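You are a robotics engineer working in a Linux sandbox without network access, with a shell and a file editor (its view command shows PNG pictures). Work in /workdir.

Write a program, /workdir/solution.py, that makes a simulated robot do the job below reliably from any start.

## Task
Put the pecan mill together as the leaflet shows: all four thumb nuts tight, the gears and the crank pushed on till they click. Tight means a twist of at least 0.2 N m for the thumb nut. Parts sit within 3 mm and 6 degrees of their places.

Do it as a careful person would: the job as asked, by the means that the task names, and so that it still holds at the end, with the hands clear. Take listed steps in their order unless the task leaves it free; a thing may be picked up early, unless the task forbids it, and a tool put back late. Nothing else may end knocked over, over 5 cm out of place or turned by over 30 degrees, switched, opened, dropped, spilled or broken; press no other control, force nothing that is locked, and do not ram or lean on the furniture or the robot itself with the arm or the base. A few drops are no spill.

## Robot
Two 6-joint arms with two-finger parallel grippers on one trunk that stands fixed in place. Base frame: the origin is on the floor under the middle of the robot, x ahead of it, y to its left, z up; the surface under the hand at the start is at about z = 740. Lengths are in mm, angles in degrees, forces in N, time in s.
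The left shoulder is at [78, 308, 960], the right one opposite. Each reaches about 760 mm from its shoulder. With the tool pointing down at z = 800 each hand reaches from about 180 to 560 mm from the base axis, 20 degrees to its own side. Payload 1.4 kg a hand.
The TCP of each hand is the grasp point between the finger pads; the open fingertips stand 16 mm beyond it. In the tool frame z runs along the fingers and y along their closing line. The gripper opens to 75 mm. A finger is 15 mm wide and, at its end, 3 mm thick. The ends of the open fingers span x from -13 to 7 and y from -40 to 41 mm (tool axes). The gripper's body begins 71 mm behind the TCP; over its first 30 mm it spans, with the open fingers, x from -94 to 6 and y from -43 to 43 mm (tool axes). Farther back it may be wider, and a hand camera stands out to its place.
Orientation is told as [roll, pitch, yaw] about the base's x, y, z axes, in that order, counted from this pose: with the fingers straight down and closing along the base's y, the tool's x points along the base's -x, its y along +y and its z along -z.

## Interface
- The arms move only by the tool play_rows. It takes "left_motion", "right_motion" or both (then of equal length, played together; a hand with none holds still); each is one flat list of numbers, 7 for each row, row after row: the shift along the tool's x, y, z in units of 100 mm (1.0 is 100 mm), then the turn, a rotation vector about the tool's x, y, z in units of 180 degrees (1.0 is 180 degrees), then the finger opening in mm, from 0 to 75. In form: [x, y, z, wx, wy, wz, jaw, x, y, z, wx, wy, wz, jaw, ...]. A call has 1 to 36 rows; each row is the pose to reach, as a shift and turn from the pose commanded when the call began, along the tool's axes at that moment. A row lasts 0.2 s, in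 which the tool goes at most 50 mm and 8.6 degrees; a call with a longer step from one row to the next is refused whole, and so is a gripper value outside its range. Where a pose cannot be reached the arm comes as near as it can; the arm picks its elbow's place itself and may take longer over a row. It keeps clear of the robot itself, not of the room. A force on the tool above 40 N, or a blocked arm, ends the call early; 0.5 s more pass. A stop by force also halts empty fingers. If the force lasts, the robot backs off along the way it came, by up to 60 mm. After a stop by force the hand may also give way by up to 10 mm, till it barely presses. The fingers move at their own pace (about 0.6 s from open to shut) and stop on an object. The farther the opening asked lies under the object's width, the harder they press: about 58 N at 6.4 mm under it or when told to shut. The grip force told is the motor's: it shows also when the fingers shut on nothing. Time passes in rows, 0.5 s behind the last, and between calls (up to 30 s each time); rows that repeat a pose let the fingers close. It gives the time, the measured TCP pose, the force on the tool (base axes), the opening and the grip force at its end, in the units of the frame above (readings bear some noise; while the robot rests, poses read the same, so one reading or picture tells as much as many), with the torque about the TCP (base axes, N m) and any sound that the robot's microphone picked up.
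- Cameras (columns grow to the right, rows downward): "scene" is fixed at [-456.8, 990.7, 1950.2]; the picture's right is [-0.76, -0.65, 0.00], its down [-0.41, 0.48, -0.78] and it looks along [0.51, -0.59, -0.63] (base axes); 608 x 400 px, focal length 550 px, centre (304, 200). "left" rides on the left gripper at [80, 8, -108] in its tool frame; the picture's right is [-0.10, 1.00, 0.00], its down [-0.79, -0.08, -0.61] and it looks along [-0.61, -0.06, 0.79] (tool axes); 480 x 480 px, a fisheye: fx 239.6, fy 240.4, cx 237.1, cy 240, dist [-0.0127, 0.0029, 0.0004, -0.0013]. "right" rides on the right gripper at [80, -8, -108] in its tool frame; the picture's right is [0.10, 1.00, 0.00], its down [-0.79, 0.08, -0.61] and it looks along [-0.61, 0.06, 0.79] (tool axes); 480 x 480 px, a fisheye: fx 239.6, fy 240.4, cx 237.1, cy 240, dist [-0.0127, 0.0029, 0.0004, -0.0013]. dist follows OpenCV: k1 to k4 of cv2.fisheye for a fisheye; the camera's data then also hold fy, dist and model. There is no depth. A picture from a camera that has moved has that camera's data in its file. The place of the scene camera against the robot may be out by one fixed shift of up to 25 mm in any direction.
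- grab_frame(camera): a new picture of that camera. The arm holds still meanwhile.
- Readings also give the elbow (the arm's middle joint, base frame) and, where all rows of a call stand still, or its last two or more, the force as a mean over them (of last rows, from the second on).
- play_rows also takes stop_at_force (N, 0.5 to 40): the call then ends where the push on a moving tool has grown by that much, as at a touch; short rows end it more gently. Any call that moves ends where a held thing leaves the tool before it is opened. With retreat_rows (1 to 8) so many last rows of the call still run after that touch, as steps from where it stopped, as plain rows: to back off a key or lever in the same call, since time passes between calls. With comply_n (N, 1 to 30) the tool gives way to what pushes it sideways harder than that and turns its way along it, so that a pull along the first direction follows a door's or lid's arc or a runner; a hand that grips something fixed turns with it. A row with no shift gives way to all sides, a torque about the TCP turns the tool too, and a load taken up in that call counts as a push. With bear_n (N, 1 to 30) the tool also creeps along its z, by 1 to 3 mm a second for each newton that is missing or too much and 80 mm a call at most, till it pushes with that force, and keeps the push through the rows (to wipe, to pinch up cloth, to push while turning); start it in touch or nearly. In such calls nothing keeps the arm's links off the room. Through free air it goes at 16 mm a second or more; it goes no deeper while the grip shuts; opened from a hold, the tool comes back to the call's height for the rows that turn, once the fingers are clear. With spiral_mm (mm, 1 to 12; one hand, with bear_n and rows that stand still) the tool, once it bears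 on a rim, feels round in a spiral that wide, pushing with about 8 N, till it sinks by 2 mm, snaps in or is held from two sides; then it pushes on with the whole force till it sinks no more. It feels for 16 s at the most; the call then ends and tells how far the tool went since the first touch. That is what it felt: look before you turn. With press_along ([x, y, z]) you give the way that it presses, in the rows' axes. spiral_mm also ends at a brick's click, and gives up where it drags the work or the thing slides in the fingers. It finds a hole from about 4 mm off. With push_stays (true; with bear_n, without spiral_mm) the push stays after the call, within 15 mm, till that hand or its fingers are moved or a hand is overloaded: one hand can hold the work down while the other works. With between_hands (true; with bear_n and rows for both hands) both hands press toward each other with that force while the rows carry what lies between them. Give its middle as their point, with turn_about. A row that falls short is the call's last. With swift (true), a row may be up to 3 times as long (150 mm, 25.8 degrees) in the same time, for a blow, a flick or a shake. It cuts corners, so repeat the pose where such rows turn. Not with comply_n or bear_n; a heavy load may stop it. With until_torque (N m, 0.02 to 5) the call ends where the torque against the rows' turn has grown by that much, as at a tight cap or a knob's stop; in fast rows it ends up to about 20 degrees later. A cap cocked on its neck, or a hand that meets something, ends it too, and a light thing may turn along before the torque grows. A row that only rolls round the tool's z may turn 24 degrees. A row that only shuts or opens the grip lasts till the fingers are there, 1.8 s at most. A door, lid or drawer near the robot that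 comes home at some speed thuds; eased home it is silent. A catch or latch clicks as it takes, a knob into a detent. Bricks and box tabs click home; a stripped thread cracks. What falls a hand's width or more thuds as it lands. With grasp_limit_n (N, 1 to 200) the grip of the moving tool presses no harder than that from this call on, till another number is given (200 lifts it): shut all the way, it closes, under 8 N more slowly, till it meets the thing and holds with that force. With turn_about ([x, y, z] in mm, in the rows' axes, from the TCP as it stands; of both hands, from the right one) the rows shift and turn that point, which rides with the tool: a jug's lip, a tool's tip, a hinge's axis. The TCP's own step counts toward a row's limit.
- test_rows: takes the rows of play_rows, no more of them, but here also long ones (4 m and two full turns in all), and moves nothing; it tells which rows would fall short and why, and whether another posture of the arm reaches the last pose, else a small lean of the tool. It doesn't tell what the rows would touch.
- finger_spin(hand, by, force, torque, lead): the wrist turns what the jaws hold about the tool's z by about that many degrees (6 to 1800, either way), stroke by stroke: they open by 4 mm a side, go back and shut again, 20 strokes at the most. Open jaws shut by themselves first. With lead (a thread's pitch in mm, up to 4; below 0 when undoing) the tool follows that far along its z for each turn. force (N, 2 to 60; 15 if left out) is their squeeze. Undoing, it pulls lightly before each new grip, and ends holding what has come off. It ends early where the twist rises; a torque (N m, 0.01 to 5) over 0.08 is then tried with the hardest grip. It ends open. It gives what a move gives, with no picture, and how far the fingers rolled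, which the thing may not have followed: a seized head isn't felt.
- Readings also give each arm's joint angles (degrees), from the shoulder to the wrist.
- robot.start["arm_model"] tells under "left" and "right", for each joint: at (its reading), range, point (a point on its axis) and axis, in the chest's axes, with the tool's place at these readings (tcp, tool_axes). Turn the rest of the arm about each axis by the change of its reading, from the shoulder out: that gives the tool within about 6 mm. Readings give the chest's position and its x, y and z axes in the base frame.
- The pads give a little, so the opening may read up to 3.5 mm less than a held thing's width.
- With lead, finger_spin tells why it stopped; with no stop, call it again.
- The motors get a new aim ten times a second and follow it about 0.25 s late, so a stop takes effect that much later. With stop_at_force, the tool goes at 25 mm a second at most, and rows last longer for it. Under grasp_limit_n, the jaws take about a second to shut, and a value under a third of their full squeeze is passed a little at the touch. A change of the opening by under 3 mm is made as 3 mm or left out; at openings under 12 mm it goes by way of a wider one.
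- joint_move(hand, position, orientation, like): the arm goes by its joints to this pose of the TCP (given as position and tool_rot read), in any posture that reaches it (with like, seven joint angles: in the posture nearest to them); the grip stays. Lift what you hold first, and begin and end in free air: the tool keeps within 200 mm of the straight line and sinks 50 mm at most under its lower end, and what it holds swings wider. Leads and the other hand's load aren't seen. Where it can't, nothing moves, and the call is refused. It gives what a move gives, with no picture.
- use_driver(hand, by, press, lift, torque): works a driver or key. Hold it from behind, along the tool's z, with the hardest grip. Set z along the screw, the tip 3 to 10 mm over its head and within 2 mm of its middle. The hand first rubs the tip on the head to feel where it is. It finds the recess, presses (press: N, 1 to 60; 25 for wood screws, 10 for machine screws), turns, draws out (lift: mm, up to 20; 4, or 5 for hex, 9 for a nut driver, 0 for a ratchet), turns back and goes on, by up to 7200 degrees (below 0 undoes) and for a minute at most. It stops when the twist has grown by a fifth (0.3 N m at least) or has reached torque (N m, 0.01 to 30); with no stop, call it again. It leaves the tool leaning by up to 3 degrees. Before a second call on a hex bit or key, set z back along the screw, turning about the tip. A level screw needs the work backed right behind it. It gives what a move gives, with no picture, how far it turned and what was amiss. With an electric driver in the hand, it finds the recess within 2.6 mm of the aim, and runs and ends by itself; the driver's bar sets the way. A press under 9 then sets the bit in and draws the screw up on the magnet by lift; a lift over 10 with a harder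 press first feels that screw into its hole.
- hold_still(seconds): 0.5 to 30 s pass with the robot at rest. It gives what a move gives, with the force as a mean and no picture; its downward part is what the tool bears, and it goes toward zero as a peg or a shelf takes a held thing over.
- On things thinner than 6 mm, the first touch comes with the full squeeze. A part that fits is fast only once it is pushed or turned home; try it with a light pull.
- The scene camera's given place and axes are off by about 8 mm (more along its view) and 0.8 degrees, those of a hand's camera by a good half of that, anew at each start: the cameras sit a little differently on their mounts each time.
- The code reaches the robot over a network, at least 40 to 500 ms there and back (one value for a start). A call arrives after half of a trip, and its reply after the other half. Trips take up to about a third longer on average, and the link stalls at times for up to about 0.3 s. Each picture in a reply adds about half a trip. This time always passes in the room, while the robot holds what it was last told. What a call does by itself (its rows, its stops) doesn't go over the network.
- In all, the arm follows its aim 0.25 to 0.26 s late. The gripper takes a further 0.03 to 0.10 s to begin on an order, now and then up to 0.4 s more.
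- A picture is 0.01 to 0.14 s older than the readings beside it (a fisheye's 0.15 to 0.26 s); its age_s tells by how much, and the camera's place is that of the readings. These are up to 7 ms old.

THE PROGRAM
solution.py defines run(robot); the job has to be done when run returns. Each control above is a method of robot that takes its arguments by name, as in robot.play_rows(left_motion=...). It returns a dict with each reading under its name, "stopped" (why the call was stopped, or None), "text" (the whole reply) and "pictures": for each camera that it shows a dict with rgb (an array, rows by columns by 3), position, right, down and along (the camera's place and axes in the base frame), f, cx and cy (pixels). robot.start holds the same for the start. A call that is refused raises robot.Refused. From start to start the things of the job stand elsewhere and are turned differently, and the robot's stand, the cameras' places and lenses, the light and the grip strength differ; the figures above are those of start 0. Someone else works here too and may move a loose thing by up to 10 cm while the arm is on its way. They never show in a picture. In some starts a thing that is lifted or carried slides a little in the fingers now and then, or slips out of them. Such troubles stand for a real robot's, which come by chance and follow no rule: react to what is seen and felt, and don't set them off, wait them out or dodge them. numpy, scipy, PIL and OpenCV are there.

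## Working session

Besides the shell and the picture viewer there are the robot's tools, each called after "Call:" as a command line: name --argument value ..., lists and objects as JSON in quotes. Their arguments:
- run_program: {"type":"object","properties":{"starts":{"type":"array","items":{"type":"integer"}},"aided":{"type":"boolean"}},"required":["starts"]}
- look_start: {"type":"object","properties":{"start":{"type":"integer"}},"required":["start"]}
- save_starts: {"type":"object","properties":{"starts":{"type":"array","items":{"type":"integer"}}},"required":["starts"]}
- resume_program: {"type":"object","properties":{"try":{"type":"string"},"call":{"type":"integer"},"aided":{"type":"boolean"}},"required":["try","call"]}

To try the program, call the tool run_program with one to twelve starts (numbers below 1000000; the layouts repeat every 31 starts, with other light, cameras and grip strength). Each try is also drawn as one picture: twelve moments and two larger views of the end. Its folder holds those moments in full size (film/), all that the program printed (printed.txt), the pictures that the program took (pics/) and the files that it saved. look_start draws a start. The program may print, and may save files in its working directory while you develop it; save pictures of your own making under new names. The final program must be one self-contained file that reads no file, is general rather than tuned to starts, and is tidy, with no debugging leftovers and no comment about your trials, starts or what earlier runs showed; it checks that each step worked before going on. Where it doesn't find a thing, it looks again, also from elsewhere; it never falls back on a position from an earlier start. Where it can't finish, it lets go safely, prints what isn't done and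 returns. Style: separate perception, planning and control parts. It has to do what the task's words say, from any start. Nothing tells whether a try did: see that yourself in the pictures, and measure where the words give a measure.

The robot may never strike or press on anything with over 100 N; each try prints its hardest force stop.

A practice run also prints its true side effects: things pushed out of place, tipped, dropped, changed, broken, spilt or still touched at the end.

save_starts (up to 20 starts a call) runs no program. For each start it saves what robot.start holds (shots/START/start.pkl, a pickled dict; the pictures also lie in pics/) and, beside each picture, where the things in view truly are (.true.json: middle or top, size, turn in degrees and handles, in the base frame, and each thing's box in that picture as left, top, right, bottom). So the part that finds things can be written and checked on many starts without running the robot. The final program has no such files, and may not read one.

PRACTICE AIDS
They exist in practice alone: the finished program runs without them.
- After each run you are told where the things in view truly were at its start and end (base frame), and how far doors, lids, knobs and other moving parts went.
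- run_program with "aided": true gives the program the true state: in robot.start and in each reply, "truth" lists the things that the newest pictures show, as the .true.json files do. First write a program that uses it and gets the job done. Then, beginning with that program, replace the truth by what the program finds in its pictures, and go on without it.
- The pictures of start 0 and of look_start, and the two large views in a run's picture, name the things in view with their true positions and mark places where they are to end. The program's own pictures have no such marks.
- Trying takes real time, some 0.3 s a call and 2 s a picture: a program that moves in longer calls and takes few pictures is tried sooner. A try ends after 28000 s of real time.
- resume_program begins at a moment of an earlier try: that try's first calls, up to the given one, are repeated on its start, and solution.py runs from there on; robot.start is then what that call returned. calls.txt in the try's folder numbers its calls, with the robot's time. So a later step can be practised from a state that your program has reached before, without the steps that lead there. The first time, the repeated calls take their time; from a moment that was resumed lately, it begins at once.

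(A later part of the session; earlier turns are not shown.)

```bash
cd /workdir; cat src/40_arms.py src/42_bench.py
```

```text
# ---------------------------------------------------------------- the arms: kinematics and calibration

SIDES = {"left": 1, "right": -1}
OPEN = 75.0
LIMITS = np.array([[-148, 173], [-88, 118], [2, 175], [-88, 88], [2, 178], [-118, 118]], float)
UPPER_ARM, FOREARM, FOREARM_BEND, WRIST, TOOL_OUT, TOOL_ASIDE = 264.0, 252.24, np.radians(13.76), 74.0, 166.0, 44.0


def arm_base(side):
    return np.array([60.0, 300.0 * side, 960.0])


def chain(side, joints):
    """For joint angles: the places of shoulder, elbow, wrist bend and wrist centre, and the tool's pose."""
    swing_, shoulder, elbow, bend, wave, roll = np.moveaxis(np.radians(joints), -1, 0)[..., None]
    out = np.cos(swing_) * X - side * np.sin(swing_) * Y

    def lean(angle):
        return out * np.sin(angle) + Z * np.cos(angle)

    pitch = shoulder + elbow + bend
    links = np.cumsum([arm_base(side) + 20 * out, UPPER_ARM * lean(shoulder),
                       FOREARM * lean(shoulder + elbow - FOREARM_BEND), WRIST * lean(pitch)], axis=0)
    z = lean(pitch) * np.sin(wave) - side * np.cross(Z, out) * np.cos(wave)
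    x = lean(pitch + np.pi / 2)
    x = x * np.cos(roll) - side * np.cross(z, x) * np.sin(roll)
    tool = np.zeros(x.shape[:-1] + (4, 4))
    tool[..., :3, :] = np.stack([x, np.cross(z, x), z, links[3] + TOOL_OUT * z + TOOL_ASIDE * x], axis=-1)
    tool[..., 3, 3] = 1
    return np.moveaxis(links, 0, -2), tool


def solve(side, tool):
    """Joint angles for tool poses; not a number where the arm is too short."""
    x, z = tool[..., :3, 0], tool[..., :3, 2]
    wrist = tool[..., :3, 3] - TOOL_OUT * z - TOOL_ASIDE * x - arm_base(side)
    out = unit(wrist * (1, 1, 0))
    pitch = np.arctan2(np.sum(z * out, -1), z[..., 2]) % (2 * np.pi)
    wave = np.arccos(np.clip(-side * np.sum(z * np.cross(Z, out), -1), -1, 1))
    u, v = np.sum(wrist * out, -1) - 20 - WRIST * np.sin(pitch), wrist[..., 2] - WRIST * np.cos(pitch)
    cosine = (u * u + v * v - UPPER_ARM ** 2 - FOREARM ** 2) / (2 * UPPER_ARM * FOREARM)
    fold = np.arccos(np.where(abs(cosine) <= 1, cosine, np.nan))
    shoulder = np.arctan2(u, v) - np.arctan2(FOREARM * np.sin(fold), UPPER_ARM + FOREARM * np.cos(fold))
    elbow = fold + FOREARM_BEND
    x0 = out * np.cos(pitch)[..., None] - Z * np.sin(pitch)[..., None]
    roll = np.arctan2(np.sum(np.cross(x0, x) * z, -1), np.sum(x0 * x, -1))
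    swing_ = np.arctan2(-side * out[..., 1], out[..., 0])
    return np.degrees(np.stack([swing_, shoulder, elbow, pitch - shoulder - elbow, wave, -side * roll], axis=-1))


def leeway(joints):
    """Degrees left to the nearest joint limit or to the stretched elbow."""
    room = np.minimum(joints - LIMITS[:, 0], LIMITS[:, 1] - joints)
    room[..., 2] = np.minimum(room[..., 2], (joints[..., 2] - 18) / 2)
    return np.nan_to_num(room.min(axis=-1), nan=-99.0)


def jacobian(side, joints):
    """Shift (m) and turn (rad) of the tool, in base axes, for each radian of each joint."""
    tools = chain(side, joints + np.vstack([np.zeros(6), 0.01 * np.eye(6)]))[1]
    turns = Rotation.from_matrix(tools[1:, :3, :3] @ tools[0, :3, :3].T).as_rotvec()
    return np.c_[(tools[1:, :3, 3] - tools[0, :3, 3]) / 1000, turns].T / np.radians(0.01)


class Arm:
    """Where a hand truly is for given readings. Its errors: joint offsets, two sags and a step of the tool."""

    EXPECTED = np.r_[0, -0.3, -1.6, 0, 0, 0, 0.25, 1.4, np.zeros(6)]
    DOUBT = np.r_[1.5, 1.5, 1.5, 2.5, 2.5, 2.5, 0.15, 0.5, 1.0, 0.7, 1.0, 0.2, 0.2, 0.3]

    def __init__(self, side, mount):
        self.side, self.errors = side, self.EXPECTED.copy()
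        self.told_mount = self.mount = mount

    @staticmethod
    def _offsets(joints, errors):
        angles = np.radians(np.cumsum(joints[..., 1:4], axis=-1))
        fore = np.sin(angles[..., 1] - FOREARM_BEND) + 0.5 * np.sin(angles[..., 2]) * np.sin(np.radians(joints[..., 4]))
        offsets = np.zeros(joints.shape) + errors[:6]
        offsets[..., 1] += errors[6] * (1.5 * np.sin(angles[..., 0]) + fore)
        offsets[..., 2] += errors[7] * fore
        return offsets

    def tool(self, joints, errors=None):
        errors = self.errors if errors is None else errors
        return chain(self.side, joints + self._offsets(joints, errors))[1] @ step_pose(errors[8:])

    def joints(self, tool):
        true = solve(self.side, tool @ inv(step_pose(self.errors[8:])))
        return true - self._offsets(true - self._offsets(true, self.errors), self.errors)


def camera_doubt(place, millimetres, degrees):
    """The doubt about a thing's place, in its own axes, that comes from a doubt about the camera's."""
    carry = adjoint(inv(place))
    return carry @ spread(*[millimetres] * 3, *[degrees] * 3) @ carry.T


def bench_doubt(place, sideways, upward, yaw, tilt=0.3):
    """The doubt, in its own axes, about the place of a thing that lies on the bench."""
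    carry = adjoint(pose(rotation=place[:3, :3].T))
    return carry @ spread(sideways, sideways, upward, tilt, tilt, yaw) @ carry.T


def fit_noise(fit):
    """The doubt that a fit leaves, in the thing's axes: a thing's size tells its distance only roughly."""
    ray = inv(fit.place)[:3, 3]
    noise = inv(fit.info + 1e-4 * np.eye(6)) + camera_doubt(fit.place, 0.7, 0.2)
    noise[:3, :3] += np.outer(ray, ray) * (0.012 if fit.count > 300 else 0.04) ** 2
    return noise


def merge(place, doubt, measures):
    """The likeliest place for a guess and for measured places, each with its doubt; outliers count less."""
    steps = np.array([pose_step(inv(place) @ seen) for seen, _ in measures])
    weights, step = inv(np.array([noise for _, noise in measures])), np.zeros(6)
    for slack in (1e4, 100, 20, 10):
        counted = weights / (1 + np.einsum("ni,nij,nj->n", steps - step, weights, steps - step) / slack)[:, None, None]
        step = np.linalg.solve(inv(doubt) + counted.sum(axis=0), np.einsum("nij,nj->i", counted, steps))
    return place @ step_pose(step)


class Landmark:
    """A thing at rest on the bench. Sightings may still shift it and turn it about the upright."""

    def __init__(self, place, height_doubt=0.3):
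        self.first, self.step, self.doubt = place, np.zeros(4), np.array([40, 40, height_doubt, 15])

    def moved(self, step):
        return pose(self.first[:3, 3] + step[:3], turn(Z, step[3]) @ self.first[:3, :3])

    @property
    def place(self):
        return self.moved(self.step)


Sighting = namedtuple("Sighting", "arm joints landmark place weight")


class Calibration:
    """Fits both arms' errors and the landmarks' places to all sightings so far."""

    def __init__(self, arms):
        self.arms, self.sightings = list(arms), []
        self.doubts = {arm: spread(*Arm.DOUBT) for arm in arms}

    def add(self, view, landmark, fit):
        self.sightings.append(Sighting(view.arm, view.joints, landmark, fit.place, inv(fit_noise(fit))))

    def forget(self, landmark):
        self.sightings = [s for s in self.sightings if s.landmark is not landmark]

    @staticmethod
    def _cameras(arm, joints):
        """A camera's poses for the arm's errors as they are, and with each of them a little greater."""
        trials = arm.errors + 0.01 * np.eye(len(arm.errors) + 1)[:, 1:]
        return np.array([arm.tool(joints, errors) for errors in trials]) @ arm.mount

    def solve(self, rounds=2):
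        marks = list(dict.fromkeys(s.landmark for s in self.sightings))
        size = len(Arm.DOUBT)
        firm = np.concatenate([Arm.DOUBT] * 2 + [mark.doubt for mark in marks]) ** -2.0
        for _ in range(rounds):
            drift = np.concatenate([arm.errors - Arm.EXPECTED for arm in self.arms] + [mark.step for mark in marks])
            normal, pull = np.diag(firm), -firm * drift
            places = np.array([[mark.moved(mark.step + d) for d in 0.01 * np.eye(5)[:, 1:]] for mark in marks])
            for k, arm in enumerate(self.arms):
                seen = [s for s in self.sightings if s.arm is arm]
                if not seen:
                    continue
                which = np.array([marks.index(s.landmark) for s in seen])
                cameras = self._cameras(arm, np.array([s.joints for s in seen])) @ np.array([s.place for s in seen])
                there = inv(places[which]).swapaxes(0, 1)
                misses = pose_step(np.concatenate([there[0] @ cameras, there[1:] @ cameras[0]]))
                rates = ((misses[0] - misses[1:]) / 0.01).swapaxes(0, 1)
                for s, index, miss, rate in zip(seen, which, misses[0], rates):
                    columns = np.r_[k * size:(k + 1) * size, 2 * size + 4 * index + np.arange(4)]
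                    weighed = rate @ s.weight / (1 + miss @ s.weight @ miss / 10)
                    normal[np.ix_(columns, columns)] += weighed @ rate.T
                    pull[columns] += weighed @ miss
            doubt = inv(normal)
            step = doubt @ pull
            for k, arm in enumerate(self.arms):
                own = slice(k * size, (k + 1) * size)
                arm.errors, self.doubts[arm] = arm.errors + step[own], doubt[own, own]
            for mark, change in zip(marks, step[2 * size:].reshape(-1, 4)):
                mark.step = mark.step + change

    def doubt(self, view, place):
        """The doubt, in its own axes, about where a thing at a known place shows in a picture."""
        seen = inv(self._cameras(view.arm, view.joints)) @ place
        rates = pose_step(inv(seen[0]) @ seen[1:]) / 0.01
        return rates.T @ self.doubts[view.arm] @ rates + camera_doubt(seen[0], 0.8, 0.3)
# ---------------------------------------------------------------- perception: the mill and the parts on the bench

def fit_mount(view):
    """Finds how a camera sits on its hand, from a picture of the open fingers."""
    told = inv(view.arm.told_mount)
    doubt = camera_doubt(told, 6, 0.35)
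    return max((fit_shape(view, view.fingers, told, doubt, (), (14, 10, 6, 3, 2, 2), shift(z=z) @ told) for z in (-10, 0, 10)),
               key=lambda fit: fit.score)


def redness(view):
    red, green, _ = np.moveaxis(np.float32(view.rgb), 2, 0)
    return np.clip(((red - green) / (red + green + 12) - 0.25) * 10, -1, 1) * view.open_sight


def bench_grid(pitch, z=TABLE, low=(100, -720), high=(900, 720)):
    return np.stack(np.meshgrid(np.arange(low[0], high[0], pitch), np.arange(low[1], high[1], pitch), z, indexing="ij"), -1)


def spot_mill(views):
    """The spot on the bench above which all pictures show the most red, and how surely they do."""
    grid = bench_grid(12, TABLE + np.array([30, 70, 110]))
    votes = sum(view.sample(view.project(apply(inv(view.camera), grid)), redness(view)) for view in views)
    votes = cv2.GaussianBlur(votes.mean(axis=2) / len(views), (0, 0), 3)
    best = np.unravel_index(votes.argmax(), votes.shape)
    return grid[best][0] * (1, 1, 0) + TABLE * Z, votes[best]


def upright(place, z=TABLE):
    return flat_pose(*place[:2, 3], yaw_of(place), z)


def outline_mill(views, spot):
    """The frame's place at which its outline covers the red of the pictures best, but for a half turn."""
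    evidence = [redness(view) for view in views]

    def judge(place):
        slid = [slide_onto(view, FRAME, inv(view.camera) @ place, red, 36) for view, red in zip(views, evidence)]
        moved = np.median([(view.camera @ seen)[:3, 3] for view, (seen, _) in zip(views, slid)], axis=0)
        return sum(cover for _, cover in slid), flat_pose(*moved[:2], yaw_of(place), TABLE)

    place = pose(spot)
    for turns in (range(0, 180, 15), (-8, -4, 0, 4, 8)):
        place = max((judge(place @ spin(Z, a)) for a in turns), key=lambda found: found[0])[1]
    return place


def fit_mill(view, place, doubt, screens=(), search=True):
    """Fits the frame in one picture, near a place on the bench."""
    guess, screens = inv(view.camera) @ place, [view.hand, *screens]
    best = fit_shape(view, FRAME, guess, doubt, screens, (6, 4, 3, 2))
    for roll in (0, -4, 4) if search else ():
        if best.score < 0.55:
            start = slide_onto(view, FRAME, pose(rotation=turn(guess[:3, 3], roll)) @ guess, redness(view), 40)[0]
            best = max(best, fit_shape(view, FRAME, guess, doubt, screens, (12, 8, 5, 3, 2, 2), start), key=lambda f: f.score)
    return best


def find_mill(views, spot, calibration):
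    """The frame as a landmark; its sightings calibrate the arms. None if the pictures do not show it."""
    rough, doubt = outline_mill(views, spot), spread(25, 25, 25, 5, 5, 6)
    trials = [[fit_mill(view, rough @ spin(Z, a), doubt) for view in views] for a in (0, 180)]
    fits = max(trials, key=lambda fits: sum(fit.score ** 2 for fit in fits))
    good = [(view, fit) for view, fit in zip(views, fits) if fit.score > 0.4]
    if len(good) < 3:
        return None
    mill = Landmark(upright(good[0][0].camera @ good[0][1].place))
    for view, fit in good:
        calibration.add(view, mill, fit)
    calibration.solve(5)
    return mill
```

```bash
cd /workdir; cat src/43_finder.py src/45_kit.py
```

```text
# ---------------------------------------------------------------- perception: finding parts

PAINTS = ("grey", "silver", "black", "white", "blue", "brass", "brown", "wooden")
LAYERS = np.array([4.0, 13.0, 22.0, 31.0, 42.0])
CELL = 4.0


def ramp(value, zero, one):
    return np.clip((value - zero) / (one - zero), 0, 1)


def paint_maps(view, window=np.s_[:, :]):
    """For each pixel and each of the paints, how well they agree: from 0 to 255."""
    light, red, blue = cv2.split(view.tint(window))
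    rgb = np.float32(view.rgb[window]) + 8
    bluish = np.maximum(ramp(blue, 0.4, 0.55), ramp(rgb[..., 2] / rgb[..., 0], 1.1, 1.3) * ramp(red, -0.15, -0.25))
    grey = ramp(blue, 0.05, 0.15) * ramp(blue, 0.55, 0.42) * ramp(red, -0.01, -0.08)
    black = np.maximum(grey * ramp(light, 0.0, -0.35), ramp(light, -0.7, -1.1) * ramp(blue, -0.3, -0.1) * ramp(red, 0.25, 0.1))
    white = ramp(blue, 0.02, 0.11) * (1 - bluish) * ramp(red, 0.01, -0.05) * ramp(light, -0.7, -0.25)
    brown = ramp(red + 0.55 * blue, 0.02, 0.06) * ramp(light, -0.05, -0.2) * ramp(red, 0.35, 0.25) * ramp(blue, -0.2, -0.08)
    wooden = ramp(abs(light), 0.12, 0.35) * ramp(blue, 0.13, 0.06) * ramp(blue, -0.6, -0.4) * ramp(red, 0.4, 0.3)
    return np.uint8(255 * np.dstack([grey, grey, black, white, bluish, ramp(blue, -0.3, -0.55), brown, wooden]))


def sight_lines(view, screens, rim=0):
    """The pixels that are taken neither by the hand nor by the screens (shapes with their places on the bench)."""
    mask, there = np.zeros_like(view.open_sight, np.uint8), inv(view.camera)
    for shape, place in screens:
        mask |= silhouette(view, shape, there @ place)
    return view.open_sight & (cv2.dilate(mask, np.ones((2 * rim + 1,) * 2)) == 0)


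@lru_cache(maxsize=None)
def stencils(kind, rest):
    """For each turn of a lying part, weights on the cells round it: for its paints inside it, against them beside it."""
    place, period = kind.rests[rest]
    half = int(np.hypot(*apply(place, kind.shape.corners)[:, :2].T).max() / CELL) + 5
    grid = np.stack(np.meshgrid(*[CELL * np.arange(-half, half + 1)] * 2, LAYERS, indexing="ij"), axis=-1)
    coats = {paint: Shape([Piece(p.corners) for p in kind.shape.pieces if p.paint == paint])
             for paint in {p.paint for p in kind.shape.pieces} - {None}}
    found = {}
    for yaw in np.arange(0, max(period, 1), 15 if half < 22 else 10):
        points = apply(inv(spin(Z, yaw) @ place), grid.reshape(-1, 3))
        found[yaw] = []
        for paint, coat in coats.items():
            depth = coat.depth(points).reshape(grid.shape[:-1])
            inside = ramp(depth, 1.5, -1.5)
            beside = (depth.min(axis=2, keepdims=True) > 7) & (depth < 15) & inside.any(axis=(0, 1))
            weights = (inside / inside.sum() - beside / beside.sum()) / len(coats)
            found[yaw] += [(PAINTS.index(paint), layer, np.float32(weights[..., layer]))
                           for layer in range(len(LAYERS)) if weights[..., layer].any()]
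    return found


Guess = namedtuple("Guess", "score kind place usual")


class PaintVotes:
    """For cells above a stretch of the bench, the share of the pictures that show each paint there."""

    def __init__(self, views, screens, low=(100, -720), high=(900, 720)):
        self.grid = bench_grid(CELL, TABLE + LAYERS, low, high).astype(np.float32)
        votes, seen = np.zeros(self.grid.shape[:-1] + (len(PAINTS),), np.float32), np.float32(0.02)
        for view in views:
            points = apply(np.float32(inv(view.camera)), self.grid)
            pixels = view.project(points)
            weight = view.sample(pixels, np.uint8(sight_lines(view, screens)))
            weight *= (250 / np.linalg.norm(points, axis=-1)) ** 4
            votes += weight[..., None] * view.sample(pixels, paint_maps(view))
            seen = seen + weight
        self.shares = np.ascontiguousarray((votes / (255 * seen[..., None])).transpose(3, 2, 0, 1))

    def guesses(self, kind, count):
        """The likeliest spots for a kind of part; for each the ways that it may lie there, the best first."""
        ways = [(rest, yaw) for rest in range(len(kind.rests)) for yaw in stencils(kind, rest)]
        scores = np.array([sum(cv2.filter2D(self.shares[paint, layer], -1, weights)
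                               for paint, layer, weights in stencils(kind, rest)[yaw]) for rest, yaw in ways])
        best = scores.max(axis=0)
        peaks = np.argwhere((best >= cv2.dilate(best, np.ones((9, 9)))) & (best > 0.1))
        for i, j in peaks[np.argsort(-best[tuple(peaks.T)])[:count]]:
            near = np.s_[max(i - 4, 0):i + 5, max(j - 4, 0):j + 5]
            spots = self.grid[near][:, :, 0, :2].reshape(-1, 2)
            guesses = [Guess(score[near].max(), kind, flat_pose(*spots[score[near].argmax()], yaw, TABLE) @ kind.rests[rest].place,
                             rest == 0)
                       for (rest, yaw), score in zip(ways, scores)]
            yield sorted((g for g in guesses if g.score > 0.6 * best[i, j]), key=lambda g: -g.score)


def screens_for(view, things):
    there = inv(view.camera)
    return [view.hand] + [(shape, there @ place, 1.0) for shape, place in things]


def near_things(things, spot, reach=170):
    return [(shape, place) for shape, place in things if np.linalg.norm(apply(place, shape.centre) - spot) < shape.radius + reach]


def best_views(views, shape, place, things, count):
    """The pictures that show a thing the largest and least hidden."""
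    points = apply(place, shape.centre + 0.6 * (shape.corners[::len(shape.corners) // 8] - shape.centre))
    rated = []
    for view in views:
        camera = view.camera
        clear = view.sample(view.project(apply(inv(camera), points)), np.uint8(view.open_sight))[:] > 0
        for screen, at in things:
            clear &= ~screen.hides(apply(inv(at), points), apply(inv(at), camera[:3, 3]), 3.0)
        rated.append(clear.mean() ** 2 / np.linalg.norm(camera[:3, 3] - points.mean(axis=0)))
    return [views[k] for k in np.argsort(rated)[::-1][:count] if rated[k] > 1 / 900]


def paint_match(view, shape, place, screens):
    """By how much more a shape's paints show within its outline than round it."""
    whole = silhouette(view, shape, place)
    window = cv2.dilate(whole, np.ones((13, 13)))
    x, y, w, h = cv2.boundingRect(window)
    crop, sight = np.s_[y:y + h, x:x + w], view.open_sight.copy()
    for screen, at, _ in screens[1:]:
        sight &= (silhouette(view, screen, at) == 0) | (at[2, 3] > place[2, 3])
    around = (window > cv2.dilate(whole, np.ones((5, 5))))[crop] & sight[crop]
    if not around.any():
        return 0.0
    maps, matches = paint_maps(view, crop) / 255, []
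    for paint in {p.paint for p in shape.pieces} - {None}:
        within = (silhouette(view, shape, place, [p for p in shape.pieces if p.paint == paint]) & sight)[crop] > 0
        if within.any():
            shown = maps[..., PAINTS.index(paint)]
            matches.append(shown[within].mean() - shown[around].mean())
    return np.mean(matches or [0.0])


Find = namedtuple("Find", "score kind place sightings")


def measure(kind, start, views, screens, calibration):
    """Fits a lying part in several pictures at once, and rates how well it matches them: above 1 is a match."""
    shape, place = kind.shape, start
    doubts = [calibration.doubt(view, start) for view in views]
    for reach, sideways, yaw in ((9, 6, 6), (4, 1.5, 1.5)):
        loose = bench_doubt(place, sideways, min(sideways, kind.lift), yaw)
        fits = [search_shape(view, shape, inv(view.camera) @ place, doubt + loose, hidden, reach)
                for view, doubt, hidden in zip(views, doubts, screens)]
        measures = [(view.camera @ fit.place, (fit_noise(fit) + doubt) / (fit.score + 0.01) ** 2)
                    for view, fit, doubt in zip(views, fits, doubts)]
        place = merge(start, bench_doubt(start, 20, kind.lift, 20, 0.02), measures)
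        if np.mean(sorted(fit.score for fit in fits)[-3:]) < 0.55 * kind.pass_mark:
            return Find(0.0, kind, start, [])
    best = sorted(zip(views, fits, screens), key=lambda seen: -seen[1].score)[:3]
    score = np.mean([fit.score + 0.3 * paint_match(view, shape, fit.place, hidden) for view, fit, hidden in best])
    return Find(score / kind.pass_mark, kind, place, list(zip(views, fits)))


def examine(guesses, views, things, calibration):
    """Tries the ways that a part may lie at a spot against the edges in the best pictures."""
    kind, spot = guesses[0].kind, guesses[0].place
    things = near_things(things, spot[:3, 3])
    views = best_views(views, kind.shape, spot, things, 5)
    if len(views) < 2:
        return Find(0.0, kind, spot, [])
    screens = [screens_for(view, things) for view in views]

    def promise(guess):
        return 0.5 * guess.score + 0.05 * guess.usual + np.mean([
            likely_shifts(view, kind.shape, inv(view.camera) @ guess.place, hidden, 9, 1)[0][1]
            for view, hidden in zip(views[:3], screens)])

    rivals, finds = sorted(guesses[:24], key=promise, reverse=True) if len(guesses) > 1 else guesses, []
    while rivals and len(finds) < 3 and (not finds or finds[0][0].score > 0):
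        finds.append((measure(kind, rivals[0].place, views, screens, calibration), rivals[0]))
        rivals = [g for g in rivals if gap(g.place, finds[-1][1].place @ kind.turns)[1].min() > 40]
    return max(finds, key=lambda tried: tried[0].score * (1 + 0.04 * tried[1].usual))[0]


def overlaps(kind, place, things):
    core = apply(place, kind.shape.centre + 0.7 * (kind.balls[:, :3] - kind.shape.centre))
    return any(np.mean(shape.depth(apply(inv(at), core)) < 7) > 0.3 for shape, at in near_things(things, place[:3, 3], 60))


def find_parts(kind, count, votes, views, things, calibration):
    """Up to so many parts of a kind, apart from the things that are known."""
    finds = []
    for guesses in votes.guesses(kind, 8 + 4 * count):
        taken = things + [(kind.shape, find.place) for find in finds if find.score > 1.08]
        if len(taken) == len(things) + count:
            break
        if not overlaps(kind, guesses[0].place, taken):
            finds.append(examine(guesses, views, taken, calibration))
    chosen = []
    for find in sorted(finds, key=lambda find: -find.score):
        if find.score > 1 and not overlaps(kind, find.place, things + [(kind.shape, other.place) for other in chosen]):
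            chosen.append(find)
    return chosen[:count]


def bare_share(views, screens):
    """For each cell of the bench, the share of the pictures that show nothing there but wood or the screens."""
    grid = bench_grid(CELL)[:, :, 0]
    votes = seen = 0.1
    for view in views:
        light, red, blue = cv2.split(view.tint(np.s_[:, :]))
        rough = cv2.morphologyEx(light, cv2.MORPH_GRADIENT, np.ones((3, 3)))
        bare = ramp(rough, 0.22, 0.12) * ramp(abs(blue + 0.05), 0.2, 0.13) * ramp(abs(red + 0.5 * blue), 0.07, 0.04)
        points = apply(inv(view.camera), grid)
        pixels = view.project(points)
        weight = view.sample(pixels, np.uint8(sight_lines(view, screens, 5))) * np.minimum(1, 330 / np.linalg.norm(points, axis=-1)) ** 4
        votes, seen = votes + weight * view.sample(pixels, cv2.erode(bare, np.ones((3, 3)))), seen + weight
    return votes / seen
# ---------------------------------------------------------------- planning: how parts are held and where they go

Grip = namedtuple("Grip", "tool width cost")
Rest = namedtuple("Rest", "place period")  # a part's place over a spot of the bench, and the turn that leaves it alike
SPINS = np.array([spin(Z, a) for a in range(0, 360, 15)])
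FINGER_PADS = ((-3, 0, 0), (-1, 0, 8))


def carried(poses, balls):
    """The balls at each of the poses."""
    centres = balls[:, :3] @ poses[..., :3, :3].swapaxes(-1, -2) + poses[..., None, :3, 3]
    return np.concatenate([centres, np.broadcast_to(balls[:, 3:], centres.shape[:-1] + (1,))], axis=-1)


def pinches(spot, closing, width, pads=FINGER_PADS, cost=0.0, either_way=False):
    """Grips with the pads on a spot of a part, closing along an axis, the fingers coming from all round it."""
    y = unit(closing)
    x = unit(np.cross(y, Z if abs(y[2]) < 0.9 else X))
    base = pose(spot, np.c_[x, y, np.cross(x, y)])
    return [Grip(base @ spin(Z, flip) @ spin(Y, angle) @ shift(*np.negative(pad)), width, cost + pad[2] / 16)
            for flip in ((0, 180) if either_way else (0,)) for angle in range(0, 360, 10) for pad in pads]


class Kind:
    """A kind of part: its shape, the turns that leave it alike, the ways that it can lie, and the grips that it allows."""

    def __init__(self, name, pieces, turns, rests, grips, pass_mark, weight, pitch=2.0, lift=0.3):
        self.name, self.shape, self.turns, self.rests = name, Shape(pieces, pitch), np.array(turns), rests
        self.pass_mark, self.weight, self.lift = pass_mark, weight, lift
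        skin = Shape(pieces, 7.0).outline(1e4 * unit((1, 2, 3)))[0]
        self.balls = np.c_[skin, np.full(len(skin), 1.5)]
        self.grips = [g for g in grips if self._clears(carried(g.tool, hand_balls(g.width + 6)))]

    def _clears(self, balls):
        return np.min(self.shape.depth(balls[:, :3]) - balls[:, 3]) > 0.3


@lru_cache(maxsize=None)
def hand_balls(jaw):
    """Balls (x, y, z, radius; tool axes) that fill the fingers, the gripper's body and its camera."""
    balls = []
    sections = np.array(FINGER[::-1])
    for z in (14, 11, 7, 3, -1, -5, -10, -15, -21, -28, -36, -46, -58):
        back, front, thick = [np.interp(z, sections[:, 0], sections[:, k]) for k in (1, 2, 3)]
        for x in np.linspace(back + thick / 2, front - thick / 2, 5):
            balls += [(x, side * (jaw + thick) / 2, z, thick / 2) for side in SIGNS]
    balls += [(x, y, -82, 17) for x in (-82, -56, -30, -5) for y in (-32, -11, 11, 32)]
    balls += [(-44, 0, z, 38) for z in (-110, -135, -166)] + [(x, 0, -110, 13) for x in (5, 20, 35, 50, 65)]
    return np.array(balls + [(80, y, -108, 24) for y in (-8, 8)])


def bearing_kind(paint, height, notched_on_top):
    grips = [g for x, cost in ((0, 0), (-8, 0.3), (8, 0.3), (-28, 2), (28, 2))
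             for g in pinches((x, 0, height - 7), Y, 10, ((-3, 0, 8),), cost)]
    rests = [Rest(shift(), 180), Rest(shift(y=height / 2, z=5) @ LEVEL, 360)]
    return Kind(f"{paint} bearing", bearing_pieces(paint, height, notched_on_top), SPINS[::12], rests, grips, 0.76, 0.2, lift=3)


def roller_kind(name, paint, crank_end):
    ends = [Grip(pose((dx, 0, 24), np.diag([-1, 1, -1])) @ spin(Z, flip), 65, 0) for flip in (0, 180) for dx in (-3, 0, 3)]
    return Kind(name, roller_pieces(paint, crank_end), [spin(Y, a) for a in range(0, 360, 6)],
                [Rest(shift(z=z), 360) for z in (29, 18)], ends + pinches((0, 0, 0), X, 36, ((-3, 0, 2),), 1), 0.63, 3.0, lift=4)


def hopper_kind():
    wall = pinches((0, -35.5, 48), (0, 0.984, 0.179), 3.2, ((-3, 0, 2),), either_way=True)
    grips = wall + [g._replace(tool=spin(Z, 90) @ g.tool) for g in wall]
    return Kind("hopper", hopper_pieces(), SPINS[::12], [Rest(shift(), 180)], grips, 0.7, 3.4, pitch=3)


def box_kind():
    grips = [g for i in SIGNS for g in pinches((i * 33.9, -22, 32), X, 3.2, ((-3, 0, 3),), either_way=True)]
    grips += [g for i in SIGNS for g in pinches((i * 19, -39.4, 32), Y, 3.2, ((-3, 0, 3),), 0.5, either_way=True)]
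    grips += [g for a in range(0, 360, 20) for g in pinches((0, -54.5, 21), turn(Y, a) @ X, 15, ((-1, 0, 9),), 1)]
    return Kind("catch box", box_pieces(), SPINS[:1], [Rest(shift(), 360)], grips, 0.64, 0.8, pitch=3)


def head_on(grip):
    """True for a grip on a hub that can push hard along the hub's axis."""
    return grip.tool[2, 2] < -0.86 and np.hypot(*grip.tool[:2, 3]) < 12


def gear_kind(paint, weight):
    grips = [g for g in pinches((0, 0, 16), Y, 20, ((-1, 0, 9), (0, 0, 11), (0, 0, 13))) if head_on(g)]
    return Kind(f"{paint} gear", gear_pieces(paint), SPINS, [Rest(shift(), 0)], grips, 0.72, weight)


def crank_kind():
    rests = [Rest(shift(y=30, z=10.6) @ spin(Y, 90 * i) @ shift(z=-20), 360) for i in SIGNS] + [Rest(shift(y=30), 360)]
    grips = pinches((0, -59, 32), Y, 20, ((-3, 0, 6), (-3, 0, 9)), 1, either_way=True)
    grips += [g for a in (0, 45, 90, 135) for g in pinches((0, 0, 12), turn(Z, a) @ Y, 21, ((0, 0, 10),), either_way=True)]
    return Kind("crank", crank_pieces(), SPINS[:1], rests, grips, 0.76, 0.8)


def frame_kind():
    webs = [g for i in SIGNS for y in (-15, 0, 15) for g in pinches((47 * i, y, 137), X, 6, ((-3, 0, 0),), abs(y) / 30, True)]
    walls = [g for x, y in STUDS for g in pinches((x, y, 135), Y, 18, ((-3, 0, 0),), 1.5, True)]
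    return Kind("mill frame", frame_pieces(), SPINS[:1], [], webs + walls, 0.5, 25.0, pitch=4)


def knobbed_kind(name, pieces, height, width):
    grips = [g for a in (0, 30, 60) for g in pinches((0, 0, height), turn(Z, a) @ Y, width)]
    return Kind(name, pieces, SPINS[::6], [Rest(shift(), 90)], grips, 0.76, 0.3)


MILL, BOX, HOPPER, CRANK = frame_kind(), box_kind(), hopper_kind(), crank_kind()
WHITE, BLUE = bearing_kind("white", 25, True), bearing_kind("blue", 34.5, False)
BLACK_ROLLER, SILVER_ROLLER = roller_kind("black roller", "black", False), roller_kind("silver roller", "silver", True)
BLACK_GEAR, BRASS_GEAR = gear_kind("black", 0.3), gear_kind("brass", 1.0)
GUARD, LID = knobbed_kind("finger guard", guard_pieces(), 37, 13.6), knobbed_kind("hopper lid", lid_pieces(), 31, 24)
NUT = Kind("thumb nut", nut_pieces(), SPINS, [Rest(shift(), 0)], pinches((0, 0, 11), Y, 26, ((0, 0, 7), (0, 0, 10))), 0.97, 0.1)
KIT = {BLUE: 2, BRASS_GEAR: 1, BLACK_GEAR: 1, HOPPER: 1, LID: 1, BLACK_ROLLER: 1, SILVER_ROLLER: 1, CRANK: 1, GUARD: 1, NUT: 4,
       BOX: 1, WHITE: 2}  # those that are easiest to tell come first



class Seat:
    """A part's place in the mill's axes, the way that it comes from (up to where it is free), how far short of its
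    place the hand lets it go, and the grips that serve."""

    def __init__(self, kind, place, lead, short=0.0, serves=lambda grip: True):
        self.kind, self.place, self.out, self.lead, self.short = kind, place, unit(lead), np.linalg.norm(lead), short
        self.serving = np.array([serves(grip) for grip in kind.grips])
        self.stops = shift(*short * self.out) @ place @ (SPINS if kind is CRANK else kind.turns)


BOX_SEAT = Seat(BOX, shift(0, -23, FLOOR), -95 * Y, 48)
BOX_HOME = Seat(BOX, BOX_SEAT.place, -40 * Y, serves=lambda grip: grip.width == 15)
WHITE_SEATS = [Seat(WHITE, shift(0, y, SILL), 68 * Z) for y in (SLOT_Y, -SLOT_Y)]
ROLLER_SEATS = [Seat(kind, shift(x, 0, AXLE_Z), 45 * Z) for kind, x in ((BLACK_ROLLER, -AXLE_X), (SILVER_ROLLER, AXLE_X))]
BLUE_SEATS = [Seat(BLUE, shift(0, y, AXLE_Z), 43 * Z) for y in (SLOT_Y, -SLOT_Y)]
HOPPER_SEAT = Seat(HOPPER, shift(z=TOP), 28 * Z)
NUT_SEATS = [Seat(NUT, shift(x, y, TOP + PLATE + 1), 24 * Z, 7) for x, y in STUDS]
GEAR_SEATS = [Seat(BLACK_GEAR, shift(-AXLE_X, -55, AXLE_Z) @ LEVEL, -26 * Y),
              Seat(BRASS_GEAR, shift(AXLE_X, -55, AXLE_Z) @ LEVEL, -43 * Y)]
CRANK_SEAT = Seat(CRANK, shift(AXLE_X, -75, AXLE_Z) @ LEVEL, -24 * Y)
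CRANK_HOME = Seat(CRANK, CRANK_SEAT.place, -10 * Y, serves=head_on)
GUARD_SEAT = Seat(GUARD, shift(z=157), 61 * Z)
LID_SEAT = Seat(LID, shift(z=202), 20 * Z)
LEAFLET = [BOX_SEAT, *WHITE_SEATS, *ROLLER_SEATS, *BLUE_SEATS, HOPPER_SEAT, *NUT_SEATS, *GEAR_SEATS, CRANK_SEAT, GUARD_SEAT, LID_SEAT]
```

```bash
cd /workdir; cat src/48_bench.py src/50_planning.py src/52_transfer.py
```

```text
# ---------------------------------------------------------------- planning: what is known of the bench

CELLS = bench_grid(CELL)[:, :, 0, :2]


def cell_of(points):
    index = np.round((points[..., :2] - CELLS[0, 0]) / CELL).astype(int)
    return tuple(np.clip(index[..., k], 0, CELLS.shape[k] - 1) for k in (0, 1))


def footprint(*things):
    """The cells within the convex outline of shapes at their places."""
    rows, columns = cell_of(np.vstack([apply(place, shape.corners) for shape, place in things]))
    return cv2.fillConvexPoly(np.zeros(CELLS.shape[:2], np.uint8), cv2.convexHull(np.int32(np.c_[columns, rows])), 1) > 0


def opened(cells, size):
    return cv2.morphologyEx(np.uint8(cells), cv2.MORPH_OPEN, np.ones((size, size))) > 0


class Clutter:
    """Whatever else stands on the bench, as an obstacle. Wide things are taken to rise away from the robot."""

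    def __init__(self, covered):
        height = np.float32(opened(covered, 9))[::2, ::2]
        for row in range(1, len(height)):
            height[row] *= min(1, row) * np.minimum(height[row - 1] + 4 * CELL, 270)
        levels = np.arange(1, 330, 2 * CELL)
        self.distance = np.float16(2 * CELL * distance_transform_edt(height[..., None] < levels) - CELL)
        self.corners = np.array([[*CELLS[0, 0], TABLE], [*CELLS[-1, -1], TABLE + 270]])

    def depth(self, points):
        rows, columns = cell_of(points)
        levels = np.clip(np.round((points[:, 2] - TABLE) / (2 * CELL)).astype(int), 0, self.distance.shape[2] - 1)
        return self.distance[rows // 2, columns // 2, levels]


class Part:
    def __init__(self, kind, place):
        self.kind, self.place = kind, place


class Bench:
    """The mill's place, the places of its seated parts in its axes, the loose parts, and what else takes up room."""

    def __init__(self, mill):
        self.mill, self.seated, self.loose, self.cradles = mill, {}, [], []
        self.covered, self.top, self.clutter = np.zeros(CELLS.shape[:2], bool), np.zeros(CELLS.shape[:2], bool), []

    def add(self, kind, place):
        self.loose.append(Part(kind, place))
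        if kind in (BLACK_ROLLER, SILVER_ROLLER) and place[2, 3] > TABLE + 23.5:
            self.cradles.append((CRADLE, flat_pose(*place[:2, 3], heading(place[:3, 1]) - 90, place[2, 3])))

    def things(self, *without):
        """Shapes with their places, but for some loose parts or seats."""
        return ([(FRAME, self.mill)] + self.cradles
                + [(seat.kind.shape, self.mill @ place) for seat, place in self.seated.items() if seat not in without]
                + [(part.kind.shape, part.place) for part in self.loose if part not in without])

    def obstacles(self, *without):
        return [(ROBOT, np.eye(4))] + self.things(*without)

    def chart(self, bare):
        """Takes note of the cells that do not look bare. Between and behind the known things there surely is bench."""
        things = self.things()
        self.top |= footprint(*things, *[(shape, shift(150, 100 * i) @ place) for shape, place in things for i in SIGNS])
        self.covered = opened(~bare, 2)
        self.clutter = [(Clutter(self.covered & ~footprint(*things)), np.eye(4))]

    def room(self, without=(), kept_free=False):
        """For each cell the distance to the nearest thing; the bench is taken to end just beyond its sure part."""
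        taken = self.covered | kept_free | (distance_transform_edt(~self.top) > 12 / CELL)
        for thing in self.things(*without):
            taken |= footprint(thing)
        return CELL * distance_transform_edt(~taken)
# ---------------------------------------------------------------- planning: clearances, grips and routes

ROBOT = Shape([Piece(p.corners) for p in [box((-90, 155), (-440, 440), (825, 895)), box((-80, 70), (-75, 75), (890, 1700))]
               + [barrel(68, (890, 1030), arm_base(side)[:2]) for side in SIGNS]])


class Balls:
    """Balls as an obstacle."""

    def __init__(self, balls):
        self.balls = balls
        self.corners = np.vstack([balls[:, :3] - balls[:, 3:], balls[:, :3] + balls[:, 3:]])

    def depth(self, points):
        return (cdist(points, self.balls[:, :3]) - self.balls[:, 3]).min(axis=1)


def arm_balls(side, joints):
    """Balls along the forearm and the wrist."""
    shares = np.array([[0, 1, 0, 0], [0, 0.75, 0.25, 0], [0, 0.5, 0.5, 0], [0, 0.25, 0.75, 0], [0, 0, 1, 0], [0, 0, 0.5, 0.5]])
    centres = shares @ chain(side, joints)[0]
    return np.concatenate([centres, np.full(centres.shape[:-1] + (1,), 52.0)], axis=-1)


def clearance(balls, obstacles, enough=30.0, floor=TABLE):
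    """For each set of balls its least distance from the bench top and the obstacles (shapes with their places)."""
    least = np.minimum(enough, (balls[..., 2] - balls[..., 3]).min(axis=-1) - floor)
    low, high = (balls[..., :3] - balls[..., 3:]).min(axis=1) - enough, (balls[..., :3] + balls[..., 3:]).max(axis=1) + enough
    for shape, place in obstacles:
        corners = apply(place, shape.corners)
        sets = np.flatnonzero((least > -3) & np.all((low < corners.max(0)) & (high > corners.min(0)), axis=1))
        if len(sets):
            local, radii = apply(inv(place), balls[sets, :, :3]), balls[sets, :, 3]
            room = np.maximum(shape.corners.min(0) - local, local - shape.corners.max(0)).max(axis=-1) - radii
            near = room < least[sets, None]
            room[near] = np.maximum(room[near], shape.depth(local[near]) - radii[near])
            least[sets] = np.minimum(least[sets], room.min(axis=-1))
    return least


def strain(arm, ways, jaw, obstacles, least=1.0):
    """How awkward each way (a row of tool poses) is for an arm: infinite where it cannot be gone."""
    joints = arm.joints(ways)
    room = leeway(joints).min(axis=-1) - np.where(np.ptp(joints, axis=-2).max(axis=-1) > 70, 99, 0)
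    free = np.where(room > 1.5 + least, 30.0, -99.0)
    for k in range(ways.shape[1]):
        left = np.flatnonzero(free > least)
        for some in np.array_split(left, len(left) // 200 + 1) if len(left) else ():
            balls = np.concatenate([carried(ways[some, k], hand_balls(jaw)), arm_balls(arm.side, joints[some, k])], axis=1)
            free[some] = np.minimum(free[some], clearance(balls, obstacles))
    return np.where(free > least, 8 / np.maximum(room, 1) + 4 / np.maximum(free - least + 1.5, 1), np.inf)


def shifted(tools, steps):
    """Each tool pose moved by each of the steps (base axes)."""
    return np.array([shift(*step) for step in steps]) @ tools[:, None]


def backed(tools, distances):
    """Each tool pose drawn back along its fingers by each of the distances."""
    return tools[:, None] @ np.array([shift(z=-d) for d in distances])


def route(arm, start, goal, balls, obstacles):
    """Joint waypoints from start to goal that keep a hand's balls clear, or None."""
    def room(joints):
        tools = arm.tool(joints)
        return clearance(np.concatenate([carried(tools, balls), arm_balls(arm.side, joints)], axis=1), obstacles)

    def passable(way, wanted):
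        steps = np.vstack([np.linspace(a, b, int(abs(b - a).max() / 2) + 2) for a, b in zip(way, way[1:])])
        needs = np.min([end + 1.5 * abs(steps - joints).max(axis=1) - 2 for end, joints in zip(ends, (start, goal))], axis=0)
        return np.all(room(steps) >= np.minimum(needs, wanted))

    ends = room(np.array([start, goal]))
    lift = np.array([0, -1.0, 0, 0, 0, 0])
    ways = [[start, start + a * lift, goal + b * lift, goal] for a in (0, 8, 18, 32) for b in (0, 8, 18, 32)]
    chance = np.random.default_rng(0)
    for _ in range(120):
        detours = [end + 15 * lift + chance.normal(0, 14, 6) for end in (start, goal)]
        ways.append([start, *np.clip(detours, LIMITS[:, 0] + 3, LIMITS[:, 1] - 3), goal])
    ways = [way for way in ways if min(leeway(way[1]), leeway(way[2])) >= min(2, leeway(start), leeway(goal))]
    ways.sort(key=lambda way: np.linalg.norm(np.diff(way, axis=0), axis=1).sum())
    for wanted in (25, 12):
        for way in ways:
            if passable(way, wanted):
                return [b for a, b in zip(way, way[1:]) if abs(b - a).max() > 0] or [goal]
    return None


SURVEY = np.array([[-28, 11, 99, 71, 90, -28], [-21, 40, 57, 71, 89, 59], [14, 38, 60, 67, 91, -76],
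                   [42, 32, 68, 68, 91, -28], [26, 39, 58, 68, 89, 66], [21, 7, 103, 70, 90, 21]], float)
PARK = np.array([-45, 0, 105, 70, 90, -15], float)
OVERHEAD = 955.0


def lookouts(arm, target, distances, lowest=OVERHEAD):
    """Joint positions at which a hand's camera sees a spot clear of the fingers."""
    sight = np.array([-0.31, 0, 0.95])
    tools = np.array([pose(target, turn(Z, yaw) @ turn(Y, 180 + pitch) @ turn(X, roll)) @ shift(*-far * sight - arm.mount[:3, 3])
                      for yaw in range(0, 360, 20) for pitch in (-50, -35, -20, -5, 10) for roll in (-30, -15, 0, 15, 30)
                      for far in distances])
    joints = arm.joints(tools)
    balls = np.concatenate([carried(tools, hand_balls(75)), arm_balls(arm.side, joints)], axis=1)
    return joints[(leeway(joints) > 6) & ((balls[..., 2] - balls[..., 3]).min(axis=1) > lowest - 18)]


def spread_out(choices, taken, count):
    """So many of the choices, each as unlike the taken ones as can be."""
    taken = list(taken)
    for _ in range(count if len(choices) else 0):
        taken.append(choices[np.linalg.norm(choices[:, None] - np.array(taken), axis=2).min(axis=1).argmax()])
        yield taken[-1]
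# ---------------------------------------------------------------- planning: taking parts to their seats

Pick = namedtuple("Pick", "cost arm grip place part")  # place: the part's, turned as the grip wants it
Put = namedtuple("Put", "cost place")
PICK_SLACK, SEAT_SLACK = 14, 5  # by how much the fingers open beyond a part's width


def grip_strains(arm, grips, places, ways, slack, obstacles, wanted=True, least=1.0):
    """For each grip on a part and each place of the part, the strain of the way that goes with them."""
    strains = np.full((len(grips), len(places)), np.inf)
    tools, widths, _ = map(np.array, zip(*grips))
    for width in set(widths):
        some = np.flatnonzero((widths == width) & wanted)
        poses = (places @ tools[some, None]).reshape(-1, 4, 4)
        found = np.full(len(poses), np.inf)
        reached = np.flatnonzero(leeway(arm.joints(poses)) > 0) if len(some) else []
        if len(reached):
            found[reached] = strain(arm, ways(poses[reached]), min(OPEN, width + slack), obstacles, least)
        strains[some] = found.reshape(len(some), len(places))
    return strains


def bench_strains(arm, grips, places, obstacles, wanted=True, least=1.0):
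    def ways(tools):
        return np.concatenate([backed(tools, (0, 15, 35, 55)), shifted(tools, [40 * Z])], axis=1)

    return grip_strains(arm, grips, places, ways, PICK_SLACK, obstacles, wanted, least)


def seat_strains(arm, grips, seat, mill, obstacles, wanted=True, least=1.0):
    lead = mill[:3, :3] @ seat.out * (seat.lead + 12 - seat.short)

    def ways(tools):
        return np.concatenate([shifted(tools, [lead * share for share in (0, 0.12, 0.25, 0.5, 1)]), backed(tools, (20, 50))], axis=1)

    return grip_strains(arm, grips, mill @ seat.stops, ways, SEAT_SLACK, obstacles, wanted, least)


def grip_costs(kind):
    return np.array([grip.cost for grip in kind.grips])


def seat_costs(arms, seat, mill, obstacles):
    """For each arm and each grip, what it takes to bring a part into its seat."""
    return np.array([seat_strains(arm, seat.kind.grips, seat, mill, obstacles, seat.serving).min(axis=1)
                     for arm in arms]) + grip_costs(seat.kind)


def picks(arms, part, obstacles, onward=0.0):
    """The ways to pick a part up, the best first, given what each arm's grips cost from there on."""
    kind, found = part.kind, []
    places = part.place @ kind.turns
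    for arm, costs in zip(arms, np.broadcast_to(onward, (len(arms), len(kind.grips)))):
        strains = bench_strains(arm, kind.grips, places, obstacles, np.isfinite(costs)) + costs[:, None]
        found += [Pick(row.min(), arm, grip, places[row.argmin()], part) for grip, row in zip(kind.grips, strains)]
    return sorted((pick for pick in found if pick.cost < np.inf), key=lambda pick: pick.cost)


def resting_places(kind, room, near):
    """Free places for a part to lie in, spot by spot, from a point outward."""
    rests = [rest for rest in kind.rests if apply(rest.place, kind.shape.corners)[:, 2].min() < 10]
    turned = np.array([spin(Z, yaw) @ rest.place for rest in rests for yaw in np.arange(0, max(rest.period, 1), 20)])
    outlines = carried(turned, kind.balls[::3])[..., :2]
    spots, rooms = CELLS[::3, ::3].reshape(-1, 2), room[::3, ::3].ravel()
    order = np.argsort(np.linalg.norm(spots - near, axis=1) - 2 * np.minimum(rooms, kind.shape.radius + 35))
    spots = spots[order[rooms[order] > 20]]
    while len(spots):
        spot, free = spots[0], room[cell_of(outlines + spots[0])].min(axis=1) > 16
        spots = spots[np.linalg.norm(spots - spot, axis=1) > 45 * free.any()]
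        if free.any():
            yield shift(*spot, TABLE) @ turned[free]


def plan_rest(arms, kind, holds, onward, room, near, obstacles, detour=np.inf):
    """The best of some holds (picks) and a place to lay the part down in, from where it can be taken on.

    If it cannot, that costs a detour.
    """
    best = Put(np.inf, None), None
    for count, places in enumerate(resting_places(kind, room, near)):
        alike = (places[:, None] @ kind.turns).reshape(-1, 4, 4)
        there = np.full((len(holds), len(alike)), np.inf)
        for arm in arms:
            own = [k for k, hold in enumerate(holds) if hold.arm is arm]
            if own:
                there[own] = bench_strains(arm, [holds[k].grip for k in own], alike, obstacles)
        there += np.array([hold.cost for hold in holds])[:, None]
        reached = np.isfinite(there).any(axis=0).reshape(len(places), -1).any(axis=1).repeat(len(kind.turns))
        if reached.any():
            on = np.min([(bench_strains(arm, kind.grips, alike[reached], obstacles, np.isfinite(costs)) + costs[:, None]).min(axis=0)
                         for arm, costs in zip(arms, onward)], axis=0).reshape(-1, len(kind.turns)).min(axis=1)
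            costs = there[:, reached] + np.minimum(on, detour).repeat(len(kind.turns))
            k, place = np.unravel_index(costs.argmin(), costs.shape)
            if costs[k, place] < best[0].cost:
                best = Put(costs[k, place], alike[reached][place]), holds[k]
        if best[0].cost < 4 + count or count > 24:
            break
    return best


def some_of(holds, count=24):
    """The best holds and an even choice of the others."""
    return holds[:count // 3] + holds[count // 3::len(holds) // (count - count // 3) + 1]
```

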